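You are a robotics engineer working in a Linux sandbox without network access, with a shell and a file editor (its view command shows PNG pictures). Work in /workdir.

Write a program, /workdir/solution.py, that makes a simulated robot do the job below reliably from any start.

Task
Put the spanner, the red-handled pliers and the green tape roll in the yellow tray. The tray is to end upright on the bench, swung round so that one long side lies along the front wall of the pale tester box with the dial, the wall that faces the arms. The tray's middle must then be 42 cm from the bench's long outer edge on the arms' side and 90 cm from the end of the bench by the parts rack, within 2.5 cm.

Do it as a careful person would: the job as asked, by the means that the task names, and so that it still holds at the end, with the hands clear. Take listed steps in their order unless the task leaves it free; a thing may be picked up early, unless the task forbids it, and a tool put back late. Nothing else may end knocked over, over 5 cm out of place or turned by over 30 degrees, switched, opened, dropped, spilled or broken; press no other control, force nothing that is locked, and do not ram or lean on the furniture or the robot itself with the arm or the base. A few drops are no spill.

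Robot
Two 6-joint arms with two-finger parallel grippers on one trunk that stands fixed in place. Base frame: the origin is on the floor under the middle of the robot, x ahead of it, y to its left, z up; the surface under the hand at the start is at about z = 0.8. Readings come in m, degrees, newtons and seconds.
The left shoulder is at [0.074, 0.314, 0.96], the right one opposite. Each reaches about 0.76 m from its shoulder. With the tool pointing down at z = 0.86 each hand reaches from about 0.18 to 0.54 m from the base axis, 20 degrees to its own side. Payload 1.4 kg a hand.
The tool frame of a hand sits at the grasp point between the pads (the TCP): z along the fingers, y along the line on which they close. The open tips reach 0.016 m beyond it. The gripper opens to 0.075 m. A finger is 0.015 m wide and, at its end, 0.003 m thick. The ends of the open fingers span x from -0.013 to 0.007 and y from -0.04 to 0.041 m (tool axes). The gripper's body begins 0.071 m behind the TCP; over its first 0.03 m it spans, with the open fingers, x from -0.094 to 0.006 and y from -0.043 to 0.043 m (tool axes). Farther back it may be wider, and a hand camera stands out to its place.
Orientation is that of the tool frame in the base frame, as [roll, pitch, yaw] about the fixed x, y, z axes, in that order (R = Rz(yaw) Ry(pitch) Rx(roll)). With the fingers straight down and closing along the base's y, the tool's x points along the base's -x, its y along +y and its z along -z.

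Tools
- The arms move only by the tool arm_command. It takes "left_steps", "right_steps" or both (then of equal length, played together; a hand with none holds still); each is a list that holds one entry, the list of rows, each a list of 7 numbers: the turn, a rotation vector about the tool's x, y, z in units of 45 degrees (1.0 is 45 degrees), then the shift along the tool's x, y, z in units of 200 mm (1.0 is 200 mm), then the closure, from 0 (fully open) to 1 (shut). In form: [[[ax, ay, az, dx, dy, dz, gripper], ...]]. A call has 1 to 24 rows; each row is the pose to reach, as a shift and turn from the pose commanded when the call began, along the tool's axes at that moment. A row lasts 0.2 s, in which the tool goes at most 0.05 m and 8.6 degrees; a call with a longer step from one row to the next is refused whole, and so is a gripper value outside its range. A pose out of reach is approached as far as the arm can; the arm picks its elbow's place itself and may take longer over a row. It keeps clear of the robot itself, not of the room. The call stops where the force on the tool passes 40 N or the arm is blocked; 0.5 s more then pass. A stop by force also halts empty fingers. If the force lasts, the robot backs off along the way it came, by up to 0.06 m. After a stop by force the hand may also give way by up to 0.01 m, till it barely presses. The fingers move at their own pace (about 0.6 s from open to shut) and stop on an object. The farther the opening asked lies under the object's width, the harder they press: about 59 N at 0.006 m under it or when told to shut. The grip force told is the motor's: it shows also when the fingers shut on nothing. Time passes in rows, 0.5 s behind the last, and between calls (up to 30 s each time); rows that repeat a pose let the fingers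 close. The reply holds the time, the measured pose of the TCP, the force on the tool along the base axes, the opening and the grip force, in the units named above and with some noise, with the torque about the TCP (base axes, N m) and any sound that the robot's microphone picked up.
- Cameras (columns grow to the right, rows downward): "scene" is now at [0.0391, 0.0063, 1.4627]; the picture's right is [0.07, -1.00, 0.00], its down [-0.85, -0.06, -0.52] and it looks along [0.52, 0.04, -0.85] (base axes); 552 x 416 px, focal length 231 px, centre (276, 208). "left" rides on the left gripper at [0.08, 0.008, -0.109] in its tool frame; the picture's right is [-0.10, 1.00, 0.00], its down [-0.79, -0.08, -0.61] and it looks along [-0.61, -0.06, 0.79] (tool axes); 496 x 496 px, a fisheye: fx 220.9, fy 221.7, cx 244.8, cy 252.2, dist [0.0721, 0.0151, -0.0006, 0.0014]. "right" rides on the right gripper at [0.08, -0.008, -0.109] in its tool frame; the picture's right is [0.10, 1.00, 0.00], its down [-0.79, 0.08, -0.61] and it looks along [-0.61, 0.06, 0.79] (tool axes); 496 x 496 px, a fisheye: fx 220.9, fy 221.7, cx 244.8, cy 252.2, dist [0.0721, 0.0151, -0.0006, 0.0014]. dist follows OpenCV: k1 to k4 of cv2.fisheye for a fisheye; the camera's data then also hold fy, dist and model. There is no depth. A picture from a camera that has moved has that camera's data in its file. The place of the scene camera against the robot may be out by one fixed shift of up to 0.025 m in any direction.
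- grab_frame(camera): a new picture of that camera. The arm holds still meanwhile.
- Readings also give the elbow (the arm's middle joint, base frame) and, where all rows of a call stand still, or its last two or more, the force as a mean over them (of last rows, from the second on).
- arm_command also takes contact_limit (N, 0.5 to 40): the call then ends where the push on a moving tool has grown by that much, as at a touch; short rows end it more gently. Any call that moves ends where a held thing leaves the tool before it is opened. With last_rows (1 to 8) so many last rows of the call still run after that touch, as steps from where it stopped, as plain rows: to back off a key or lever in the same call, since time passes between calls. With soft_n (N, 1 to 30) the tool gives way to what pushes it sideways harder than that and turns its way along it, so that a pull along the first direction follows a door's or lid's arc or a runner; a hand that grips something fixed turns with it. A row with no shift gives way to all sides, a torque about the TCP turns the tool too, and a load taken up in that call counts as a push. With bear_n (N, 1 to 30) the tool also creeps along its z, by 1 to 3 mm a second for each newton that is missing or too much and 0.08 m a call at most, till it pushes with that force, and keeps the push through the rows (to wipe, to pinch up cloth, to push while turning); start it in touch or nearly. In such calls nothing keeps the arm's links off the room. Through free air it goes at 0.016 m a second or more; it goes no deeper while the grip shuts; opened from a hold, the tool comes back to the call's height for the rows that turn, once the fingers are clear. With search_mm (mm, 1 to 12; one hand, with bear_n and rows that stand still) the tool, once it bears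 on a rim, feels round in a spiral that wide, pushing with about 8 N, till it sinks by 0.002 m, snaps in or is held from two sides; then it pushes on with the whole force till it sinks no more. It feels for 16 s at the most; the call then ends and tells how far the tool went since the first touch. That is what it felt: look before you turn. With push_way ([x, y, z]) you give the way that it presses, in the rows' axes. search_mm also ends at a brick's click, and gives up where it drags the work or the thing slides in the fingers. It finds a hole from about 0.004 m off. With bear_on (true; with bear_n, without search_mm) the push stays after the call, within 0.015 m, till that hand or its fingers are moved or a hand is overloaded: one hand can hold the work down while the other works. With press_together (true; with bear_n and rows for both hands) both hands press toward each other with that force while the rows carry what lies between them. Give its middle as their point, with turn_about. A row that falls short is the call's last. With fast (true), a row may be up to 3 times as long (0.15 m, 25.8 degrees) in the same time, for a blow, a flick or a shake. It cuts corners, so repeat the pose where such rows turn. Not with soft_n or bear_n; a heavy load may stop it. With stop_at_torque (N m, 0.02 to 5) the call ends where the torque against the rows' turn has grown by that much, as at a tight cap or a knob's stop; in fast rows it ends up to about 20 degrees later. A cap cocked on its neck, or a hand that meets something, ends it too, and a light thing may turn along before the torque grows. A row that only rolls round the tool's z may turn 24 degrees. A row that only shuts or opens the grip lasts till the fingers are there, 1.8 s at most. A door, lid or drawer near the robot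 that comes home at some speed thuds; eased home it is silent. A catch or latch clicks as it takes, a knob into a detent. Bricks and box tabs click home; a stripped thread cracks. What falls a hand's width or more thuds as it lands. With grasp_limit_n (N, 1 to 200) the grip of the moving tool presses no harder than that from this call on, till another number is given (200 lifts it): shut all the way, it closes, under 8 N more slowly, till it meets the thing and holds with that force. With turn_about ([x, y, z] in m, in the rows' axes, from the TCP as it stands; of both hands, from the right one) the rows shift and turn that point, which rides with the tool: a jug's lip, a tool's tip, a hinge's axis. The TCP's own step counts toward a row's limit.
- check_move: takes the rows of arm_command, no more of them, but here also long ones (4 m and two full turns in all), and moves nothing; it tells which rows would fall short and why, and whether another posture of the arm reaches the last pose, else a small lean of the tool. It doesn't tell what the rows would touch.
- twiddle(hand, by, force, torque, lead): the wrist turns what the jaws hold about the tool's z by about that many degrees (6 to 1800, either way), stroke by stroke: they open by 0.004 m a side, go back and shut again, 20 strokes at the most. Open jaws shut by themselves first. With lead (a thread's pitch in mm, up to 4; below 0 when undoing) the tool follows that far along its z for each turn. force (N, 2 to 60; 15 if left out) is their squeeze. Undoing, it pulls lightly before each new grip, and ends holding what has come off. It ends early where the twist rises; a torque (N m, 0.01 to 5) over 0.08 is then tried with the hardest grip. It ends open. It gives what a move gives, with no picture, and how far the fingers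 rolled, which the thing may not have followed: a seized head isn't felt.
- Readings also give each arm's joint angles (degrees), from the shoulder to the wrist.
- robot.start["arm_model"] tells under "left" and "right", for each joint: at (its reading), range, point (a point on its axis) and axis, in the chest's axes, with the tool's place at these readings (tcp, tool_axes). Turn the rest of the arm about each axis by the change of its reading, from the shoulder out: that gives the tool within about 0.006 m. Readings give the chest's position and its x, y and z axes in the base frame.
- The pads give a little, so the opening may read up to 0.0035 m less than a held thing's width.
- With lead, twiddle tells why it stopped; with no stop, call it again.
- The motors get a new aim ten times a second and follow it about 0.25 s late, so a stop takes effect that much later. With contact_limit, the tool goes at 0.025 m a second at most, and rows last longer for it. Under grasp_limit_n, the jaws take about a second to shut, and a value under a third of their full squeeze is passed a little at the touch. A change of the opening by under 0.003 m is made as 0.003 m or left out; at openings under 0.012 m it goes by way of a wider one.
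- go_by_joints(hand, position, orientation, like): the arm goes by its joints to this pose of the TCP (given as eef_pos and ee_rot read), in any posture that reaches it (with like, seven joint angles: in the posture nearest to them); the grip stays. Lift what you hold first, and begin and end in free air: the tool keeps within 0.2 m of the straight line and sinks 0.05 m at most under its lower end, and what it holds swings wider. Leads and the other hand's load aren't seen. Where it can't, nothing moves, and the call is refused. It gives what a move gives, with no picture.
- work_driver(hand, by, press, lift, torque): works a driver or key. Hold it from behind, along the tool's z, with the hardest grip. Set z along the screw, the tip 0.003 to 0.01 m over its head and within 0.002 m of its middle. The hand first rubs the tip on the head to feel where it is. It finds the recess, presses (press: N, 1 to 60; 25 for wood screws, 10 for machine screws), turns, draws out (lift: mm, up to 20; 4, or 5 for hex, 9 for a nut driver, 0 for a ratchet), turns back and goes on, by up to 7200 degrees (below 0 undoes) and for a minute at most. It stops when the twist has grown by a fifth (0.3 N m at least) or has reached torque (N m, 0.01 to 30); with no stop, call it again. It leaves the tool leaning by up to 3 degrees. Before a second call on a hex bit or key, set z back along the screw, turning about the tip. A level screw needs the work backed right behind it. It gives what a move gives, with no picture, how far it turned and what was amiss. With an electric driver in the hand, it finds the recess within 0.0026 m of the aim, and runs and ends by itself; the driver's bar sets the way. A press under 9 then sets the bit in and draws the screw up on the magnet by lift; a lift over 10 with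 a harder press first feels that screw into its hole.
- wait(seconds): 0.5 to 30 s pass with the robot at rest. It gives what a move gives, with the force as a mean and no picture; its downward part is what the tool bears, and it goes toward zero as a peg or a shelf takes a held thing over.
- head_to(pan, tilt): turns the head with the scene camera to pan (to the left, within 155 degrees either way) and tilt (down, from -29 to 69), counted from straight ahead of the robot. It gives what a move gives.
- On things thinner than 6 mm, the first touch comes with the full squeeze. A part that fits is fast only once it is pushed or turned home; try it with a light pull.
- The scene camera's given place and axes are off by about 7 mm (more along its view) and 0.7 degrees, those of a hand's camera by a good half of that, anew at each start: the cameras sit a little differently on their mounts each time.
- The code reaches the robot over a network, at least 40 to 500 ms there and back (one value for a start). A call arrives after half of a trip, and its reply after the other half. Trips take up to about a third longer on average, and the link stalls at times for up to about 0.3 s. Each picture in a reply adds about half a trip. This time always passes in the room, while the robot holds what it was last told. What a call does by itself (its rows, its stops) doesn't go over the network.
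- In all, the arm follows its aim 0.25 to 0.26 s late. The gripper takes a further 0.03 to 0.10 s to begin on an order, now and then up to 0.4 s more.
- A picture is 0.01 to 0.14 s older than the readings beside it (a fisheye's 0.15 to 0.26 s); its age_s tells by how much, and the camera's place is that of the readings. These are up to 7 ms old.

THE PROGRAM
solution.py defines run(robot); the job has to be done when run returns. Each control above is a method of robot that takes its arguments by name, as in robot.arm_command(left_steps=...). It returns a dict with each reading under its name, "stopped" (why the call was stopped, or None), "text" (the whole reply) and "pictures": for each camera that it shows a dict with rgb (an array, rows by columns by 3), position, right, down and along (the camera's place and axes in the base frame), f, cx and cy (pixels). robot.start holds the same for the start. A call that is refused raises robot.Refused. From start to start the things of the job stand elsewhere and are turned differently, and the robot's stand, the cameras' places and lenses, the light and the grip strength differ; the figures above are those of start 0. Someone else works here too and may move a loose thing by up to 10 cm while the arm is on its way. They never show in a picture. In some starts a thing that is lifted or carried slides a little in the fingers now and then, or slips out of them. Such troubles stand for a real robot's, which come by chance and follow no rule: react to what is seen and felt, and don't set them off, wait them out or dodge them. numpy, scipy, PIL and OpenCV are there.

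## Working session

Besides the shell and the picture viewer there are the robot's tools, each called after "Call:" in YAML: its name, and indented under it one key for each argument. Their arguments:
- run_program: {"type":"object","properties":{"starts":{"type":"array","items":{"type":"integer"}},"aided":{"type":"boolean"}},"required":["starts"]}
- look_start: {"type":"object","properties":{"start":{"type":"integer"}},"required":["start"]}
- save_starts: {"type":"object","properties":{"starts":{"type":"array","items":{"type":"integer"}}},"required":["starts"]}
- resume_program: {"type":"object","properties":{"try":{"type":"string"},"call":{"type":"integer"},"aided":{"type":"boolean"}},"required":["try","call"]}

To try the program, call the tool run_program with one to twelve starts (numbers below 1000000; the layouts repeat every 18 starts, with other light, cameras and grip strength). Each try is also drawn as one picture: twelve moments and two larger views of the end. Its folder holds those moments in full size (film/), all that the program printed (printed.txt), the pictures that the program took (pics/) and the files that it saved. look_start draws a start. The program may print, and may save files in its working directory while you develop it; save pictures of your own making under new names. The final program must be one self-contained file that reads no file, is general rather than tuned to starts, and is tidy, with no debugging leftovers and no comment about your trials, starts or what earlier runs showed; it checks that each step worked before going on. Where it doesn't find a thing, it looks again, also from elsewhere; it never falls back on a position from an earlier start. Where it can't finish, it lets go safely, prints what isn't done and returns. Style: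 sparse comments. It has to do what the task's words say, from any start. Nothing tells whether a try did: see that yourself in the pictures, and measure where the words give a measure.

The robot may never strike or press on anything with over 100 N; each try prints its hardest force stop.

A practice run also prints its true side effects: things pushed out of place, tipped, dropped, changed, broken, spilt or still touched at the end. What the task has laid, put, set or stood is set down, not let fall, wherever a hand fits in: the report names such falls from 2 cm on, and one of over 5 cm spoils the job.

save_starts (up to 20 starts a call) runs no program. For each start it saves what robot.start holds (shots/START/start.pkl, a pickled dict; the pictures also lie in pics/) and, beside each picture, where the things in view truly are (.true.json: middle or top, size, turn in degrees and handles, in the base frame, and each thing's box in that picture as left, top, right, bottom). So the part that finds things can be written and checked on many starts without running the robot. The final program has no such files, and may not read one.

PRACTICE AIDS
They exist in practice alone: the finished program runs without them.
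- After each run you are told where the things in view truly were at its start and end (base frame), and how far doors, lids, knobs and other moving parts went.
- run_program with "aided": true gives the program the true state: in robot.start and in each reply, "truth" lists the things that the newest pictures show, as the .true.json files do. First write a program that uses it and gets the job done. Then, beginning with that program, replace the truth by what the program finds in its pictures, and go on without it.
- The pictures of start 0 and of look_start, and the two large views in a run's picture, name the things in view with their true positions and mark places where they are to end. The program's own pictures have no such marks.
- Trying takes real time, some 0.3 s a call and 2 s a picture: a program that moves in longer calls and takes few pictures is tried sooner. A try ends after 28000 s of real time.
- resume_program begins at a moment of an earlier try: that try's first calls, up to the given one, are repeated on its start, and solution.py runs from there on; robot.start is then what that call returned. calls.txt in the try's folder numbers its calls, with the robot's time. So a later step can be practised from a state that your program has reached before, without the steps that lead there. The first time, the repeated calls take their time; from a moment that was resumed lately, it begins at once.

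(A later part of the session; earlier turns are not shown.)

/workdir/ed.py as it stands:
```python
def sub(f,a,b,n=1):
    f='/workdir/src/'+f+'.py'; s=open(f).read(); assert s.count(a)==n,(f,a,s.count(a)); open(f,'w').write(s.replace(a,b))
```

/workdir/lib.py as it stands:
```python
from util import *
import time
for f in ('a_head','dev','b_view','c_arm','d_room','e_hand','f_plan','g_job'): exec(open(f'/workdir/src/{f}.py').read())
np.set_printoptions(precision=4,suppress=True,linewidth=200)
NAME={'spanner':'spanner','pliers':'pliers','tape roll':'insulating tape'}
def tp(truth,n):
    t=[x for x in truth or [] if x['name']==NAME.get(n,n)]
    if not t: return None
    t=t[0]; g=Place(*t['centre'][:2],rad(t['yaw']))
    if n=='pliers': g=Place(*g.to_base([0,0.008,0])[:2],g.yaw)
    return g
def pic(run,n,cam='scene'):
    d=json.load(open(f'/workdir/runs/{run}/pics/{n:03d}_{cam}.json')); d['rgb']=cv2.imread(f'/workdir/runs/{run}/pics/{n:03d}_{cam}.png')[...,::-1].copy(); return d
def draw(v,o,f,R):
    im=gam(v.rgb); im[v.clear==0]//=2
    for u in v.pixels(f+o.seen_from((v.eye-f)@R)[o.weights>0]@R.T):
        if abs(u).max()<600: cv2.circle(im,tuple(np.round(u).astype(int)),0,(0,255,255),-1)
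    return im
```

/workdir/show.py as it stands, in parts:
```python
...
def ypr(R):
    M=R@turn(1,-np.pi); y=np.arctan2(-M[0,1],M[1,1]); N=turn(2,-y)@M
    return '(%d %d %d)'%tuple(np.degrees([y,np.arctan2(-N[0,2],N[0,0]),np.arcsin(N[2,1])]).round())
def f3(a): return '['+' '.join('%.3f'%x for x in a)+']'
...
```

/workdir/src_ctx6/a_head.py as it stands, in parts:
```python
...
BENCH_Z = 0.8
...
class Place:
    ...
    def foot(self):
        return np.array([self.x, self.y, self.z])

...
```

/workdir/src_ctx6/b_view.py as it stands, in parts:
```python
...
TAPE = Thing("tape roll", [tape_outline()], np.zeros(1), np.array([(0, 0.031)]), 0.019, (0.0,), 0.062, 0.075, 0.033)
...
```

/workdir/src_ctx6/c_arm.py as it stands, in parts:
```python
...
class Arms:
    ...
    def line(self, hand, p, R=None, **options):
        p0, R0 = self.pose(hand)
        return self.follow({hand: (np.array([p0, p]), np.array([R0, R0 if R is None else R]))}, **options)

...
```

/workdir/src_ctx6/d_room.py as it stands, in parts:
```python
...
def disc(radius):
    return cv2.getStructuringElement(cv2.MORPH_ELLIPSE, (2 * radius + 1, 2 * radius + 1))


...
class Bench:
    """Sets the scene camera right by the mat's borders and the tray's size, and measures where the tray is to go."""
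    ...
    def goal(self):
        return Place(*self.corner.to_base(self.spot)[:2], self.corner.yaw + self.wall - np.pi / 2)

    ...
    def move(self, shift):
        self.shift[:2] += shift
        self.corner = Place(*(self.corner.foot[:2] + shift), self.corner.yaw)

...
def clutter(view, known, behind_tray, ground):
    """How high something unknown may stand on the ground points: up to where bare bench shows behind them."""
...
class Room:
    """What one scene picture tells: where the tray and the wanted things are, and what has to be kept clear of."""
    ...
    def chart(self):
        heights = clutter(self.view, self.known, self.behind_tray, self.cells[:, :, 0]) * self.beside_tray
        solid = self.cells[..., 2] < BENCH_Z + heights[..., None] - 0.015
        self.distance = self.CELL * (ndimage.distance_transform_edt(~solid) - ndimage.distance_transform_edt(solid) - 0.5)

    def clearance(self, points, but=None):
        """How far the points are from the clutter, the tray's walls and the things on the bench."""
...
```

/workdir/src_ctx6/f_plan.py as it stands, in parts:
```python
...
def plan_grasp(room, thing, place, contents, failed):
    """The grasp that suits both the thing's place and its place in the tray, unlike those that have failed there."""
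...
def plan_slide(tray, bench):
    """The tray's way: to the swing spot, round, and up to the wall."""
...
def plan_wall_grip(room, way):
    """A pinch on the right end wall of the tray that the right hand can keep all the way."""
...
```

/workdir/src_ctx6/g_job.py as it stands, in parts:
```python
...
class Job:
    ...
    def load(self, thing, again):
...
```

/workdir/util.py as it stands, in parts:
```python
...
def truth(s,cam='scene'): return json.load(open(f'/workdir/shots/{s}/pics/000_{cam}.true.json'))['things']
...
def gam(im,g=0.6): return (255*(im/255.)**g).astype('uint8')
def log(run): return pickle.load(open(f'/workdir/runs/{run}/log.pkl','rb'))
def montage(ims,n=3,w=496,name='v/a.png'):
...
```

View /workdir/v/a.png

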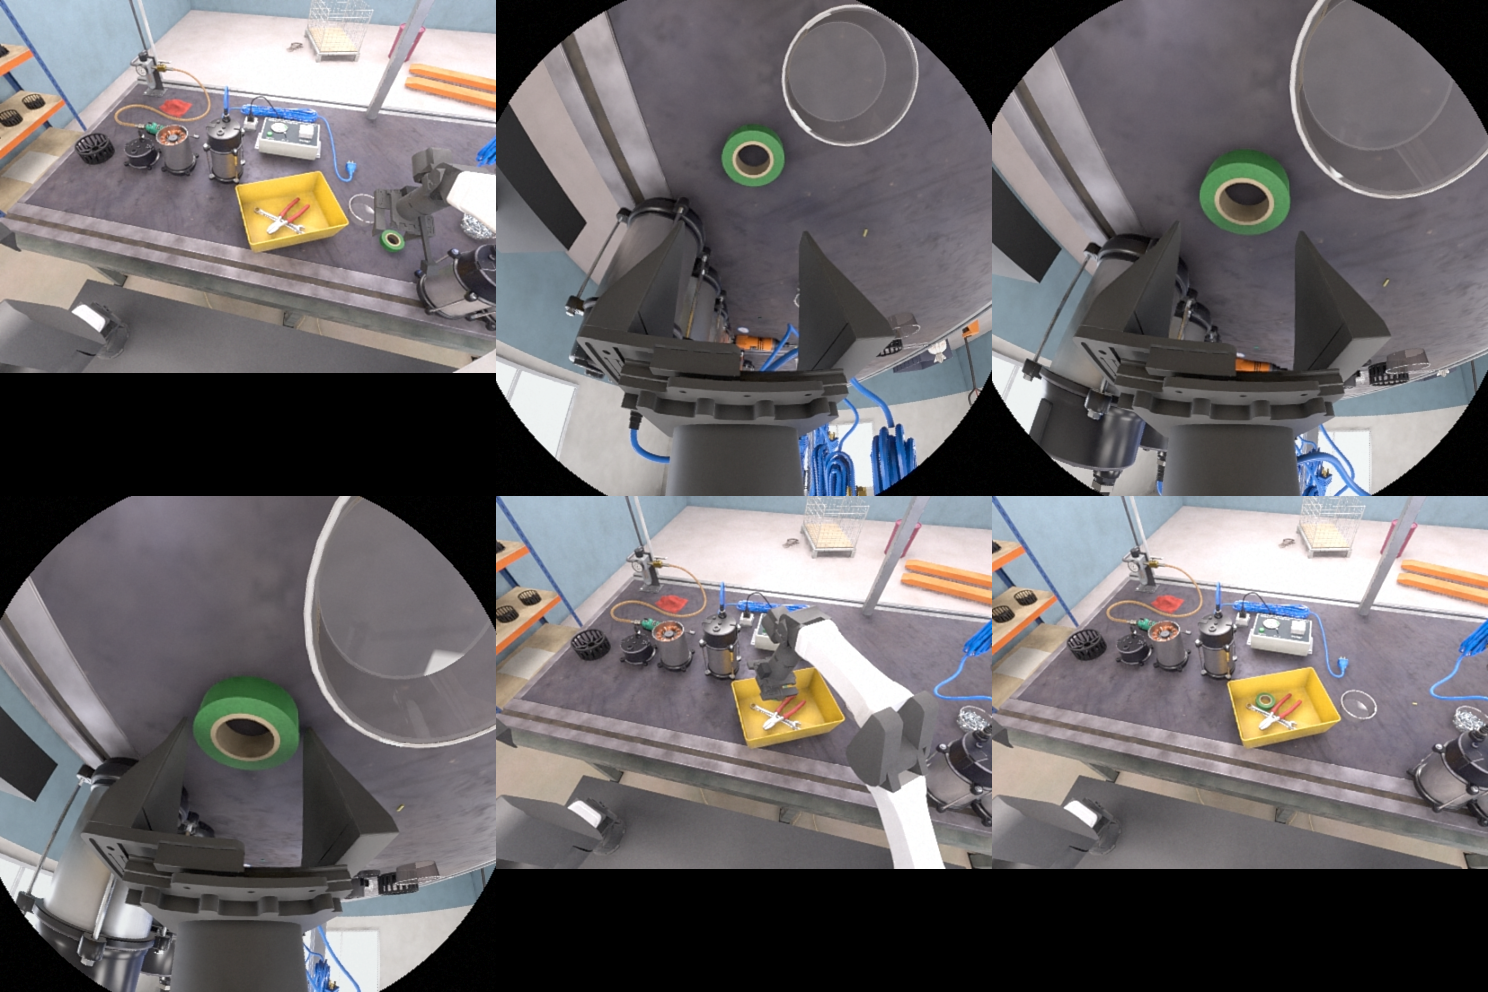

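```bash
cd /workdir && cat util.py && cat > t53.py <<'E'
from show import *
L=log('032_start122')
idx=[i for i,e in enumerate(L) if e['tag']=='shot' and e['cam']=='scene']
print(idx)
ims=[]
for i in (idx[1],[i for i in idx if i<108][-1],162,idx[-1]):
    im=np.asarray(L[i]['pic']['rgb'])[120:380,372:552]
    ims.append(cv2.resize(gam(im,0.8),None,fx=2.2,fy=2.2,interpolation=cv2.INTER_CUBIC))
cv2.imwrite('v/a.png',np.hstack(ims)[...,::-1])
E
python3 t53.py
```

```text
import pickle, json, cv2, numpy as np
def load(s): return pickle.load(open(f'/workdir/shots/{s}/start.pkl','rb'))
def truth(s,cam='scene'): return json.load(open(f'/workdir/shots/{s}/pics/000_{cam}.true.json'))['things']
def save(name,rgb,k=1):
    if k!=1: rgb=cv2.resize(rgb,None,fx=k,fy=k,interpolation=cv2.INTER_CUBIC)
    cv2.imwrite(name,rgb[...,::-1] if rgb.ndim==3 else rgb)
def project(p,P):
    P=np.asarray(P,float); d=P-np.asarray(p['position'])
    x,y,z=d@np.asarray(p['right']),d@np.asarray(p['down']),d@np.asarray(p['along'])
    if p.get('model')=='fisheye':
        r=np.hypot(x,y); th=np.arctan2(r,z); k=p['dist']
        td=th*(1+k[0]*th**2+k[1]*th**4+k[2]*th**6+k[3]*th**8)
        s=td/np.maximum(r,1e-9)
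        return np.stack([p['cx']+p['f']*x*s,p['cy']+p['fy']*y*s],-1)
    z=np.maximum(z,1e-6)
    return np.stack([p['cx']+p['f']*x/z,p['cy']+p['f']*y/z],-1)
def top(p,x0,x1,y0,y1,z,res):
    xs=np.arange(x1,x0,-res); ys=np.arange(y1,y0,-res)
    X,Y=np.meshgrid(xs,ys,indexing='ij')
    uv=project(p,np.stack([X,Y,np.full_like(X,z)],-1)).astype(np.float32)
    return cv2.remap(p['rgb'],uv[...,0]-0.5,uv[...,1]-0.5,cv2.INTER_CUBIC)
def grid(im,x0,x1,y0,y1,res,step=0.1):
    im=im.copy()
    for x in np.arange(np.ceil(x0/step)*step,x1,step):
        r=int(round((x1-x)/res)); cv2.line(im,(0,r),(im.shape[1],r),(0,255,255),1); cv2.putText(im,f'{x:.2f}',(2,r-2),0,0.45,(255,255,0),1)
    for y in np.arange(np.ceil(y0/step)*step,y1,step):
        c=int(round((y1-y)/res)); cv2.line(im,(c,0),(c,im.shape[0]),(0,255,255),1); cv2.putText(im,f'{y:.2f}',(c+2,12),0,0.45,(255,255,0),1)
    return im
import glob
LAY=[0,1,2,6,8,9,10,12,13,14,15,16,17]
def log5(s):
    return pickle.load(open(f'/workdir/runs/{"004" if s==16 else "005"}_start{s}/log.pkl','rb'))
def off(s):
    t=[x for x in truth(s) if x['name']=='parts tray'][0]; return np.array([t['centre'][0]-0.52,t['centre'][1]-0.02])
def gam(im,g=0.6): return (255*(im/255.)**g).astype('uint8')
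def log(run): return pickle.load(open(f'/workdir/runs/{run}/log.pkl','rb'))
def montage(ims,n=3,w=496,name='v/a.png'):
    out=[]
    for i in ims:
        i=cv2.resize(i,(w,int(w*i.shape[0]/i.shape[1])),interpolation=cv2.INTER_AREA if w<i.shape[1] else cv2.INTER_CUBIC); out.append(i)
    while len(out)%n: out.append(out[0]*0)
    rows=[]
    for k in range(0,len(out),n):
        h=max(i.shape[0] for i in out[k:k+n]); rows.append(np.hstack([np.pad(i,((0,h-i.shape[0]),(0,0),(0,0))) for i in out[k:k+n]]))
    save(name,np.vstack(rows))
[2, 5, 15, 20, 47, 53, 64, 89, 95, 106, 122, 146, 152, 162, 169, 175, 178, 182, 186, 190, 194, 198, 202, 210]
```

View /workdir/v/a.png

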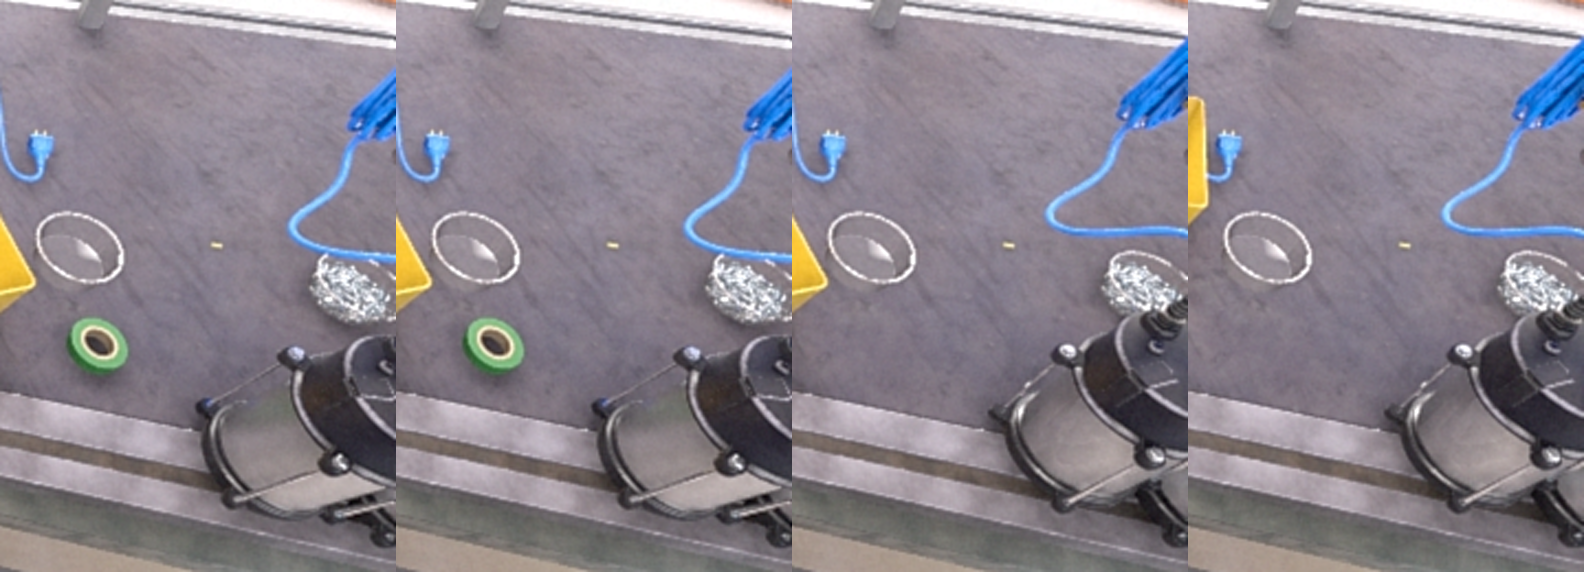

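```bash
cd /workdir && ls shots | tr '\n' ' ' && cat > t54.py <<'E'
from show import *
for s in (0,1,6,14,13):
    for cam in ('scene','right'):
        for t in truth(s,cam):
            if 'cord' in t['name']: print(s,cam,{k:v for k,v in t.items()})
    st=load(s); print(st['right_eef_pos'],st['right_ee_rot'],off(s))
L=log('032_start122')
ims=[gam(np.asarray(load(s)['pictures']['right']['rgb']),0.8) for s in (0,14,13)]+[gam(np.asarray(L[i]['pic']['rgb']),0.8) for i in (113,118,157)]
montage(ims,3,496)
E
python3 t54.py
```

```text
0 1 10 12 13 14 15 16 17 2 6 8 9 0 scene {'name': 'pump cord', 'centre': [0.525, -0.402, 1.021], 'corners': [[0.64, -0.423, 1.041], [0.409, -0.395, 1.05], [0.409, -0.395, 1.05], [0.64, -0.423, 1.041]], 'top_z': 1.077, 'box': [416, 152, 430, 165]}
0 scene {'name': 'pump cord', 'centre': [0.554, -0.567, 0.987], 'corners': [[0.673, -0.608, 1.039], [0.407, -0.523, 1.05], [0.407, -0.523, 1.05], [0.673, -0.608, 1.039]], 'top_z': 1.094, 'box': [459, 112, 524, 185]}
0 right {'name': 'pump cord', 'centre': [0.525, -0.402, 1.021], 'corners': [[0.64, -0.423, 1.041], [0.409, -0.395, 1.05], [0.409, -0.395, 1.05], [0.64, -0.423, 1.041]], 'top_z': 1.077, 'box': [-24, 361, 130, 520]}
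0 right {'name': 'pump cord', 'centre': [0.554, -0.567, 0.987], 'corners': [[0.673, -0.608, 1.039], [0.407, -0.523, 1.05], [0.407, -0.523, 1.05], [0.673, -0.608, 1.039]], 'top_z': 1.094, 'box': [-36, 253, -20, 285]}
[0.4981, -0.2976, 0.8833] [179.7, 0.2, -179.6] [0. 0.]
1 scene {'name': 'pump cord', 'centre': [0.525, -0.402, 1.021], 'corners': [[0.64, -0.423, 1.041], [0.409, -0.395, 1.05], [0.409, -0.395, 1.05], [0.64, -0.423, 1.041]], 'top_z': 1.077, 'box': [433, 124, 445, 138]}
1 scene {'name': 'pump cord', 'centre': [0.554, -0.567, 0.987], 'corners': [[0.673, -0.608, 1.039], [0.407, -0.523, 1.05], [0.407, -0.523, 1.05], [0.673, -0.608, 1.039]], 'top_z': 1.094, 'box': [480, 76, 552, 161]}
1 right {'name': 'pump cord', 'centre': [0.525, -0.402, 1.021], 'corners': [[0.64, -0.423, 1.041], [0.409, -0.395, 1.05], [0.409, -0.395, 1.05], [0.64, -0.423, 1.041]], 'top_z': 1.077, 'box': [-25, 356, 136, 522]}
1 right {'name': 'pump cord', 'centre': [0.554, -0.567, 0.987], 'corners': [[0.673, -0.608, 1.039], [0.407, -0.523, 1.05], [0.407, -0.523, 1.05], [0.673, -0.608, 1.039]], 'top_z': 1.094, 'box': [-36, 252, -5, 300]}
[0.498, -0.299, 0.8863] [179.6, 0.5, -179.8] [0. 0.]
6 scene {'name': 'pump cord', 'centre': [0.475, -0.452, 1.021], 'corners': [[0.59, -0.473, 1.041], [0.359, -0.445, 1.05], [0.359, -0.445, 1.05], [0.59, -0.473, 1.041]], 'top_z': 1.077, 'box': [430, 204, 451, 216]}
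6 right {'name': 'pump cord', 'centre': [0.475, -0.452, 1.021], 'corners': [[0.59, -0.473, 1.041], [0.359, -0.445, 1.05], [0.359, -0.445, 1.05], [0.59, -0.473, 1.041]], 'top_z': 1.077, 'box': [-19, 381, 116, 517]}
[0.3974, -0.2998, 0.8822] [-179.7, 0.0, -179.5] [-0.05 -0.05]
14 scene {'name': 'pump cord', 'centre': [0.475, -0.452, 1.021], 'corners': [[0.59, -0.473, 1.041], [0.359, -0.445, 1.05], [0.359, -0.445, 1.05], [0.59, -0.473, 1.041]], 'top_z': 1.077, 'box': [470, 129, 509, 146]}
14 right {'name': 'pump cord', 'centre': [0.475, -0.452, 1.021], 'corners': [[0.59, -0.473, 1.041], [0.359, -0.445, 1.05], [0.359, -0.445, 1.05], [0.59, -0.473, 1.041]], 'top_z': 1.077, 'box': [-21, 374, 104, 511]}
[0.3973, -0.2994, 0.8846] [-179.7, 0.0, -179.4] [-0.05 -0.05]
13 scene {'name': 'pump cord', 'centre': [0.475, -0.452, 1.021], 'corners': [[0.59, -0.473, 1.041], [0.359, -0.445, 1.05], [0.359, -0.445, 1.05], [0.59, -0.473, 1.041]], 'top_z': 1.077, 'box': [449, 184, 473, 230]}
13 right {'name': 'pump cord', 'centre': [0.475, -0.452, 1.021], 'corners': [[0.59, -0.473, 1.041], [0.359, -0.445, 1.05], [0.359, -0.445, 1.05], [0.59, -0.473, 1.041]], 'top_z': 1.077, 'box': [-20, 376, 117, 515]}
[0.3981, -0.2998, 0.8843] [-179.7, 0.3, -179.5] [-0.05 -0.05]
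```

View /workdir/v/a.png

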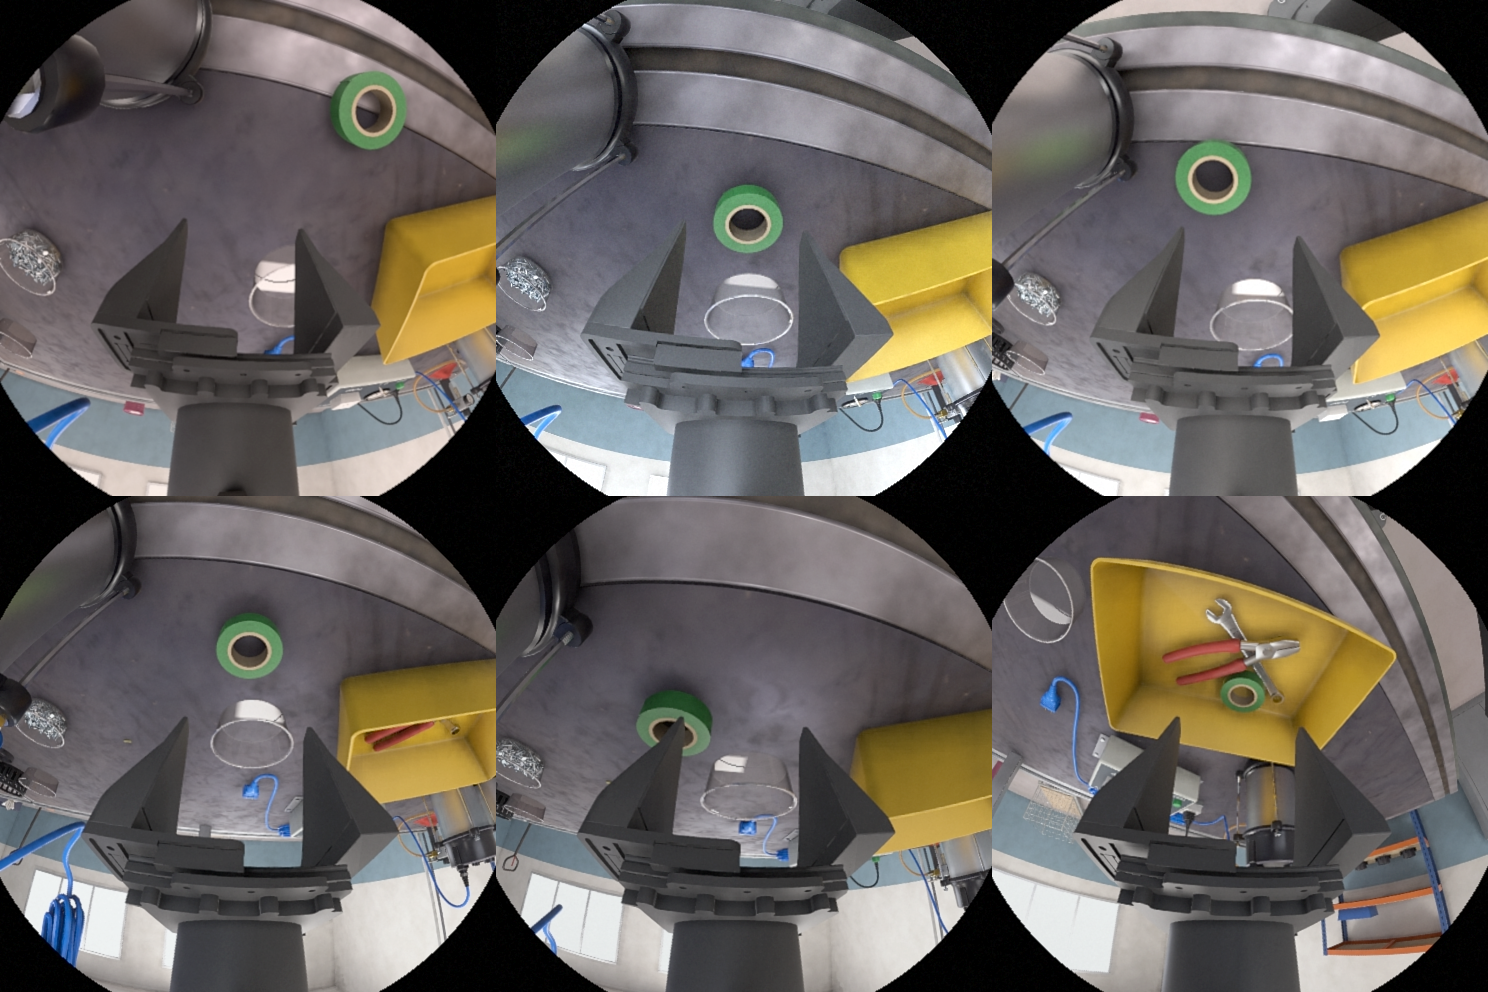

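```bash
cd /workdir && cat ed.py && cat t51.py && cat t52.py | head -40 && cat t27.py
```

```text
def sub(f,a,b,n=1):
    f='/workdir/src/'+f+'.py'; s=open(f).read(); assert s.count(a)==n,(f,a,s.count(a)); open(f,'w').write(s.replace(a,b))
from show import *
import glob,os
rows=[]
for d in sorted(glob.glob('runs/0[12]*')):
    run=os.path.basename(d)
    if run<'017' or not os.path.exists(d+'/log.pkl') or run[:3] in('026',): continue
    L=log(run); g=None
    for i,e in enumerate(L):
        if e['tag']=='grasp': g=e
        if e['tag'] in('release','trouble','lay') and g:
            rows.append((g['grasp']['cost'],g['name'],run,i,f3(g['grasp']['p']),ypr(g['grasp']['R']),e.get('text','OK')[-75:-40] if 'left the tool' in e.get('text','') else e.get('text','OK'))); g=None
for n in NAME: print(n,np.percentile([r[0] for r in rows if r[1]==n and r[-1]=='OK'],[50,75,90,100]).round(1))
for r in sorted(rows):
    if r[0]>7 and 'start111' not in r[2]: print('%.1f'%r[0],*r[1:])
from t48 import *
for pl in (Place(0.602,0.43,rad(-113)),Place(0.61,0.43,rad(-108))):
    room.add(SPANNER,pl); t0=time.time(); g=plan_grasp(room,SPANNER,pl,C,[]); print('grasp',f3(pl.to_own(g.p)),ypr(g.R),'c%.1f'%g.cost,time.time()-t0)
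    t0=time.time(); h,pull=plan_draw(room,SPANNER,pl); sp=hand_spheres(0); P=h.p+apply(h.R,sp[:,:3])
    print('draw',h.hand,f3(pl.to_own(h.p+TIP*h.R[:,2])),ypr(h.R),f3(pull),'c%.1f'%h.cost,'true gap %.3f'%np.min([md(P+z*UP)-sp[:,3] for z in (0,0.03,0.06)]),time.time()-t0)
from show import *
import sys
def rebuild(run,i):
    L=log(run); S=[e for e in L if e['tag']=='shot']
    b=Bench(S[0]['pic']); b.move([e for e in L if e['tag']=='align'][0]['shift'][:2])
    return L,b,Room(b,L[i]['pic'],[])
def Q(n,h): return inverse(h,np.array(n[h+'_eef_pos']),Rotation.from_euler('xyz',n[h+'_ee_rot'],degrees=True).as_matrix())[0]
def md(c,P): return np.hypot(np.maximum(np.hypot(P[...,0]-c[0],P[...,1]-c[1])-0.068,0),np.maximum(P[...,2]-1.045,0))
if __name__=='__main__':
    ims=[]
    for run,i in (('017_start32',148),('017_start27',155)):
        L,b,r=rebuild(run,i); c=(0.325,-0.447)
        M=[e['now'] for e in L[i:] if e['tag']=='move']; g=[e for e in L[i:] if e['tag']=='wallgrip'][0]['grasp']
        k=[j for j,n in enumerate(M) if n['right_eef_pos'][2]>0.92 and n['right_eef_pos'][0]>0.55][-1]
        for name,q0,q1,w in (('out',Q(M[0],'right'),lean_to_reach('right',g['p']+0.08*UP,g['R']),0.06),('back',Q(M[k],'right'),PARKED['right'],0.033)):
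            sp=hand_spheres(w); ro=plan_route(r,'right',q0,q1,sp,False,None); p,R=forward('right',between([q0,*ro],61)); P=p[:,None]+apply(R,sp[:,:3])
            d=(md(c,P)-sp[:,3]); j=np.unravel_index(d.argmin(),d.shape)
            print(run,name,'true gap %.3f'%d.min(),'at',P[j].round(3),'sphere',sp[j[1]],'map gap %.3f'%room_round(r,'right',p,R,sp).min(), 'p',p[j[0]].round(3))
        H=(r.distance<0).sum(2)[::-1,::-1]; im=cv2.applyColorMap(np.uint8(np.clip(H*9,0,255)),cv2.COLORMAP_JET)[...,::-1]; im=cv2.resize(im,None,fx=4,fy=4,interpolation=cv2.INTER_NEAREST).copy()
        cv2.circle(im,(int((0.85-c[1])*400),int((1.0-c[0])*400)),26,(255,255,255),1)
        ims+= [gam(np.asarray(L[i]['pic']['rgb']),0.8),im]
    montage(ims,2,620)
```

```bash
cd /workdir && cat > t55.py <<'E'
from show import *
import sys,glob,os
def rebuild(run,i=None):
    L=log(run); S=[e for e in L if e['tag']=='shot']
    b=Bench(S[0]['pic']); b.move([e for e in L if e['tag']=='align'][0]['shift'][:2])
    if i is None:
        k=[j for j,e in enumerate(L) if e['tag']=='scene' and e['name']=='tape roll'][-1]
        i=[j for j in range(k) if L[j]['tag']=='shot'][-1]
    return L,b,Room(b,L[i]['pic'],[TAPE]),i
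if __name__=='__main__':
    ims=[]
    for s in (122,123,133,126,121,129):
        run='032_start%d'%s
        L,b,r,i=rebuild(run)
        H=clutter(r.view,r.known,r.behind_tray,r.cells[:,:,0])*r.beside_tray
        t=r.tray; print(s,f3(t.foot))
        im=cv2.applyColorMap(np.uint8(np.clip(H[::-1,::-1]*630,0,255)),cv2.COLORMAP_JET)[...,::-1]; im=cv2.resize(im,None,fx=4,fy=4,interpolation=cv2.INTER_NEAREST).copy()
        o=np.array([t.x-0.52,t.y-0.02]); px=lambda c:(int((0.845-c[1]-o[1])*400),int((0.995-c[0]-o[0])*400))
        cv2.circle(im,px((0.375,-0.397)),26,(255,255,255),1); cv2.line(im,px((0.409,-0.395)),px((0.64,-0.423)),(255,255,255),2)
        ims+=[im]
        if s in (133,126): ims+=[gam(np.asarray(L[i]['pic']['rgb']),0.8)[40:332]]
    montage(ims,2,680)
E
python3 t55.py
```

```text
122 [0.471 -0.031 0.800]
123 [0.519 0.018 0.800]
133 [0.471 0.068 0.800]
126 [0.521 0.035 0.800]
121 [0.470 -0.035 0.800]
129 [0.520 0.015 0.800]
```

View /workdir/v/a.png

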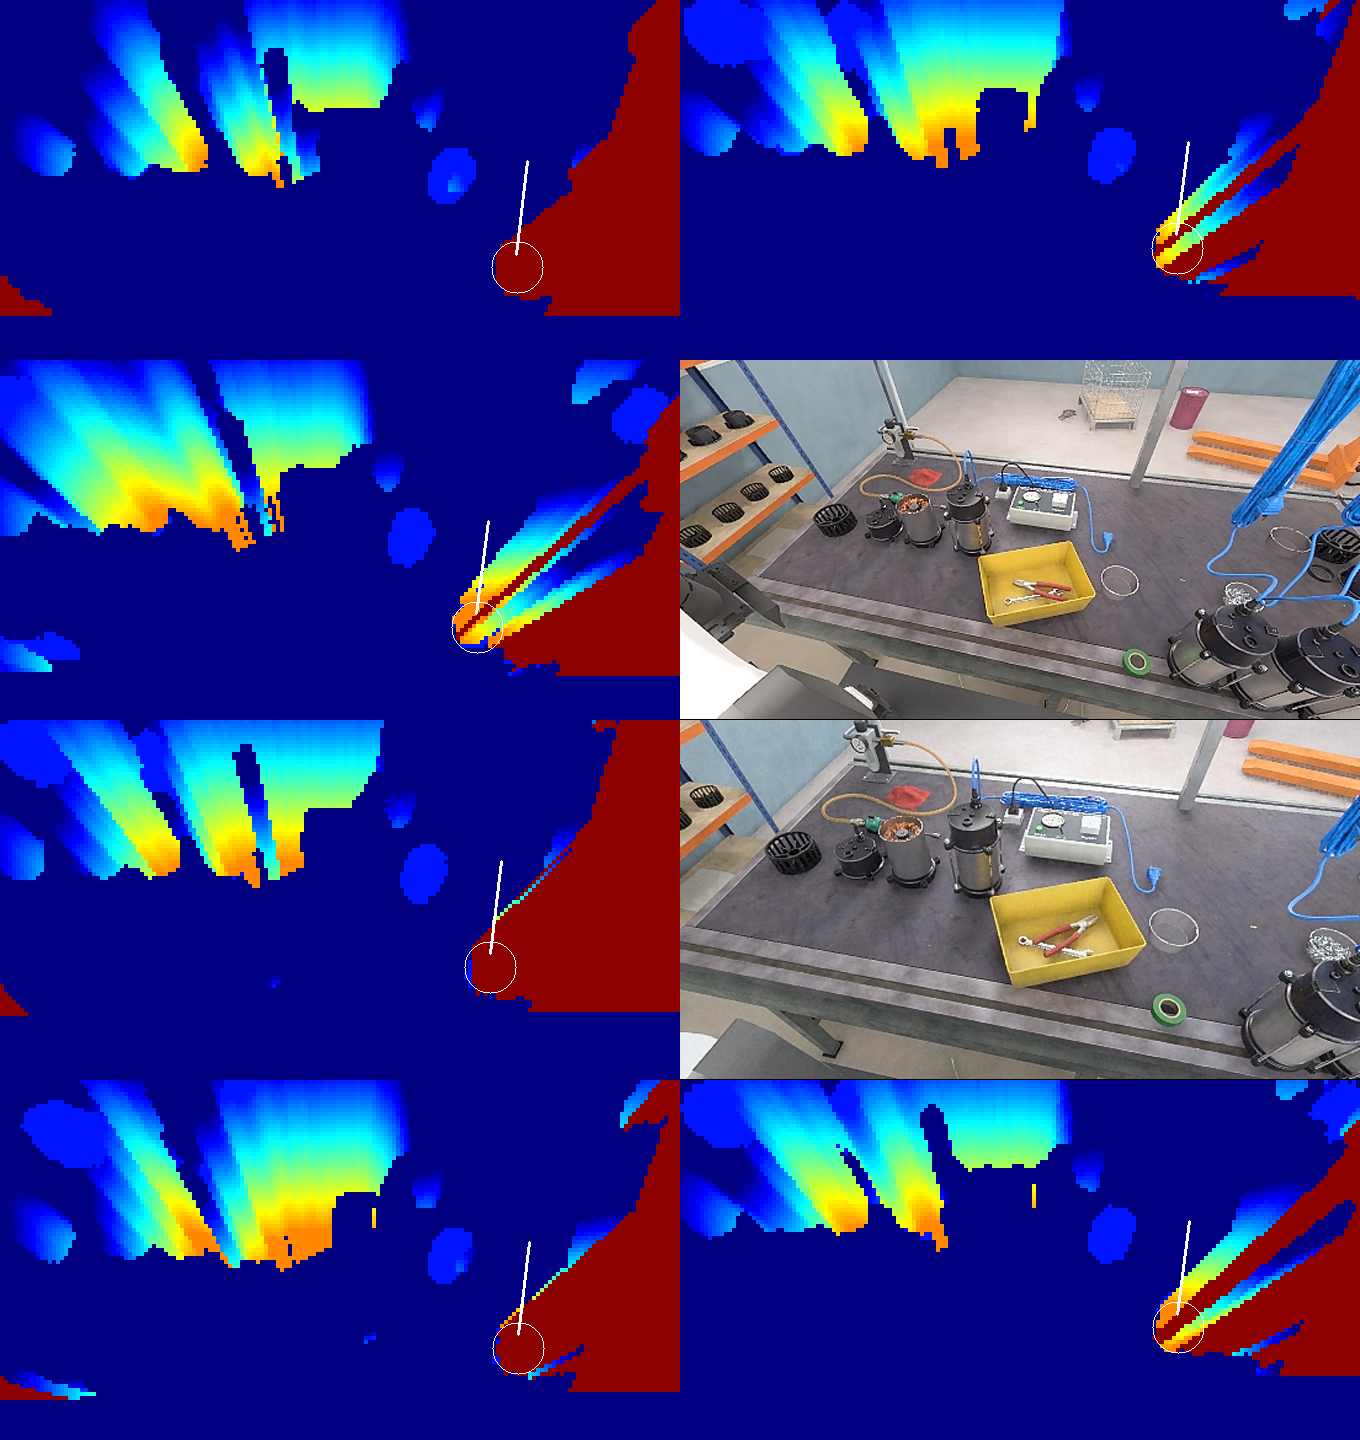

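```bash
cd /workdir && python3 - <<'E'
from ed import sub
sub('d_room','''        solid = self.cells[..., 2] < BENCH_Z + heights[..., None] - 0.015
''','''        # Cords run from the tops of tall things across the bench, so the air beyond these is taken too.
        hung = np.logical_or.accumulate(ndimage.binary_erosion(heights > 0.12, disc(3)))
        above = self.cells[..., 2] - BENCH_Z
        solid = (above < heights[..., None] - 0.015) | (hung[..., None] & (above > LOWEST_CORD))
''')
sub('d_room','PLIERS_HEAD_CM2 = 20\n','PLIERS_HEAD_CM2 = 20\nLOWEST_CORD = 0.145\n')
E
cat > t56.py <<'E'
from t55 import *
import show,lib
class C: taken=KDTree([[1,1]]); things=set()
G=plan_grasp.__globals__
for d in sorted(glob.glob('runs/0[23]*')):
    run=os.path.basename(d)
    if run[:3] not in('025','028','032') or not os.path.exists(d+'/log.pkl'): continue
    try: L,b,r,i=rebuild(run)
    except Exception as e: print(run,e); continue
    o=b.goal.foot[:2]-[0.697,0.01]
    cord=np.linspace([0.409,-0.395,1.0],[0.64,-0.423,1.0],6)+[*o,0]
    out='%s cord %s'%(run,f3(r.clearance(cord)))
    pl=r.places.get(TAPE)
    if pl:
        out+=' tape %s'%f3(pl.foot[:2]-o)
        for low in (9,0.145):
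            G['LOWEST_CORD']=low; r.chart()
            g=plan_grasp(r,TAPE,pl,C,[]); w=plan_wall_grip(r,plan_slide(r.tray,b))
            out+=' | %s c%.1f w%.1f'%(ypr(g.R),g.cost,w.cost)
    print(out,flush=True)
E
timeout 560 python3 t56.py
```

```text
025_start102 cord [-0.056 -0.041 -0.046 -0.052 -0.057 -0.063] tape [0.459 -0.213] | (-75 0 0) c0.9 w0.9 | (-75 0 0) c0.9 w0.9
025_start103 cord [-0.042 -0.040 -0.045 -0.051 -0.057 -0.062] tape [0.429 -0.272] | (15 0 0) c0.5 w0.0 | (15 0 0) c0.5 w0.0
025_start104 cord [-0.054 -0.050 -0.056 -0.062 -0.065 -0.065] tape [0.473 -0.235] | (0 16 0) c1.0 w0.0 | (0 16 0) c1.0 w0.0
025_start92 cord [-0.055 -0.050 -0.055 -0.061 -0.065 -0.065] tape [0.456 -0.216] | (-90 0 0) c1.9 w5.7 | (-90 0 0) c1.9 w5.7
025_start93 cord [-0.055 -0.040 -0.046 -0.051 -0.057 -0.063] tape [0.362 -0.283] | (45 -10 -7) c3.3 w0.0 | (45 -10 -7) c3.3 w0.0
025_start95 cord [-0.055 -0.032 -0.037 -0.042 -0.048 -0.053] tape [0.410 -0.227] | (-30 0 0) c0.3 w0.0 | (-30 0 0) c0.3 w0.0
025_start96 cord [-0.047 -0.032 -0.037 -0.043 -0.048 -0.054] tape [0.432 -0.252] | (0 0 0) c0.0 w0.0 | (0 0 0) c0.0 w0.0
025_start97 cord [-0.047 -0.044 -0.045 -0.051 -0.056 -0.062] tape [0.371 -0.262] | (30 -10 0) c0.4 w0.0 | (30 -10 0) c0.4 w0.0
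025_start98 cord [-0.057 -0.034 -0.039 -0.045 -0.051 -0.056] tape [0.335 -0.244] | (15 0 0) c0.0 w0.0 | (15 0 0) c0.0 w0.0
025_start99 cord [-0.056 -0.047 -0.053 -0.059 -0.064 -0.065] tape [0.340 -0.232] | (0 0 0) c0.0 w0.0 | (0 0 0) c0.0 w0.0
028_start105 cord [-0.057 -0.054 -0.060 -0.065 -0.065 -0.065] tape [0.398 -0.277] | (30 -10 -7) c3.6 w0.0 | (30 -10 -7) c3.6 w0.0
028_start107 cord [-0.052 -0.046 -0.052 -0.057 -0.063 -0.065] tape [0.476 -0.229] | (0 16 0) c1.2 w0.0 | (0 16 0) c1.2 w0.0
028_start108 cord [-0.060 -0.038 -0.042 -0.048 -0.054 -0.059] tape [0.400 -0.205] | (15 16 0) c0.6 w0.0 | (15 16 0) c0.6 w0.0
028_start109 cord [-0.056 -0.043 -0.048 -0.054 -0.060 -0.065] tape [0.475 -0.223] | (0 8 7) c2.7 w0.0 | (0 8 7) c2.7 w0.0
028_start110 cord [-0.051 -0.048 -0.054 -0.060 -0.065 -0.065] tape [0.450 -0.219] | (-75 16 0) c1.8 w0.3 | (-75 16 0) c1.8 w0.3
028_start111 cord [-0.054 -0.039 -0.044 -0.050 -0.056 -0.061] tape [0.363 -0.287] | (-90 40 0) c4.3 w0.0 | (-90 40 0) c4.3 w0.0
028_start113 cord [-0.057 -0.043 -0.049 -0.054 -0.060 -0.065] tape [0.407 -0.223] | (-30 0 0) c0.3 w0.0 | (-30 0 0) c0.3 w0.0
028_start114 cord [-0.050 -0.033 -0.039 -0.044 -0.050 -0.055] tape [0.430 -0.249] | (0 0 0) c0.0 w0.0 | (0 0 0) c0.0 w0.0
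028_start116 cord [-0.039 -0.044 -0.049 -0.055 -0.060 -0.065] tape [0.329 -0.248] | (15 0 0) c0.0 w0.0 | (15 0 0) c0.0 w0.0
028_start117 cord [-0.053 -0.042 -0.047 -0.053 -0.058 -0.064] tape [0.344 -0.240] | (0 0 0) c0.1 w0.0 | (0 0 0) c0.1 w0.0
028_start118 cord [-0.052 -0.045 -0.050 -0.056 -0.062 -0.065] tape [0.339 -0.255] | (45 16 0) c1.1 w0.0 | (45 16 0) c1.1 w0.0
028_start120 cord [-0.049 -0.040 -0.046 -0.051 -0.057 -0.062] tape [0.455 -0.214] | (-90 0 0) c1.8 w0.0 | (-90 0 0) c1.8 w0.0
032_start121 cord [-0.054 -0.040 -0.045 -0.051 -0.057 -0.062] tape [0.428 -0.274] | (15 -10 0) c0.6 w0.0 | (15 -10 0) c0.6 w0.0
032_start122 cord [-0.054 -0.040 -0.046 -0.051 -0.057 -0.063] tape [0.470 -0.237] | (0 16 0) c0.9 w0.0 | (0 16 0) c0.9 w0.0
032_start123 cord [-0.056 -0.041 -0.047 -0.053 -0.058 -0.064] tape [0.394 -0.274] | (30 -10 -7) c2.6 w0.0 | (30 -10 -7) c2.6 w0.0
032_start125 cord [-0.048 -0.032 -0.038 -0.043 -0.049 -0.055] tape [0.484 -0.247] | (0 24 0) c2.2 w0.0 | (0 24 0) c2.2 w0.0
032_start126 cord [-0.052 -0.029 -0.034 -0.039 -0.045 -0.050] tape [0.401 -0.212] | (15 16 0) c0.6 w0.0 | (15 16 0) c0.6 w0.0
032_start127 cord [-0.051 -0.037 -0.043 -0.049 -0.054 -0.060] tape [0.474 -0.228] | (0 8 0) c2.6 w0.0 | (0 8 0) c2.6 w0.0
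032_start128 cord [-0.055 -0.050 -0.056 -0.061 -0.065 -0.065] tape [0.455 -0.216] | (-75 0 0) c0.9 w0.0 | (-75 0 0) c0.9 w0.0
032_start129 cord [-0.058 -0.045 -0.051 -0.056 -0.062 -0.065] tape [0.363 -0.280] | (45 -10 -7) c3.7 w0.0 | (45 -10 -7) c3.7 w0.0
032_start131 cord [-0.057 -0.035 -0.040 -0.045 -0.051 -0.057] tape [0.409 -0.223] | (-30 0 0) c0.3 w0.0 | (-30 0 0) c0.3 w0.0
032_start132 cord [-0.058 -0.046 -0.051 -0.057 -0.063 -0.065] tape [0.430 -0.246] | (0 0 0) c0.0 w0.0 | (0 0 0) c0.0 w0.0
032_start133 cord [-0.042 -0.041 -0.043 -0.049 -0.054 -0.060] tape [0.368 -0.264] | (45 -10 0) c0.8 w0.0 | (45 -10 0) c0.8 w0.0
```

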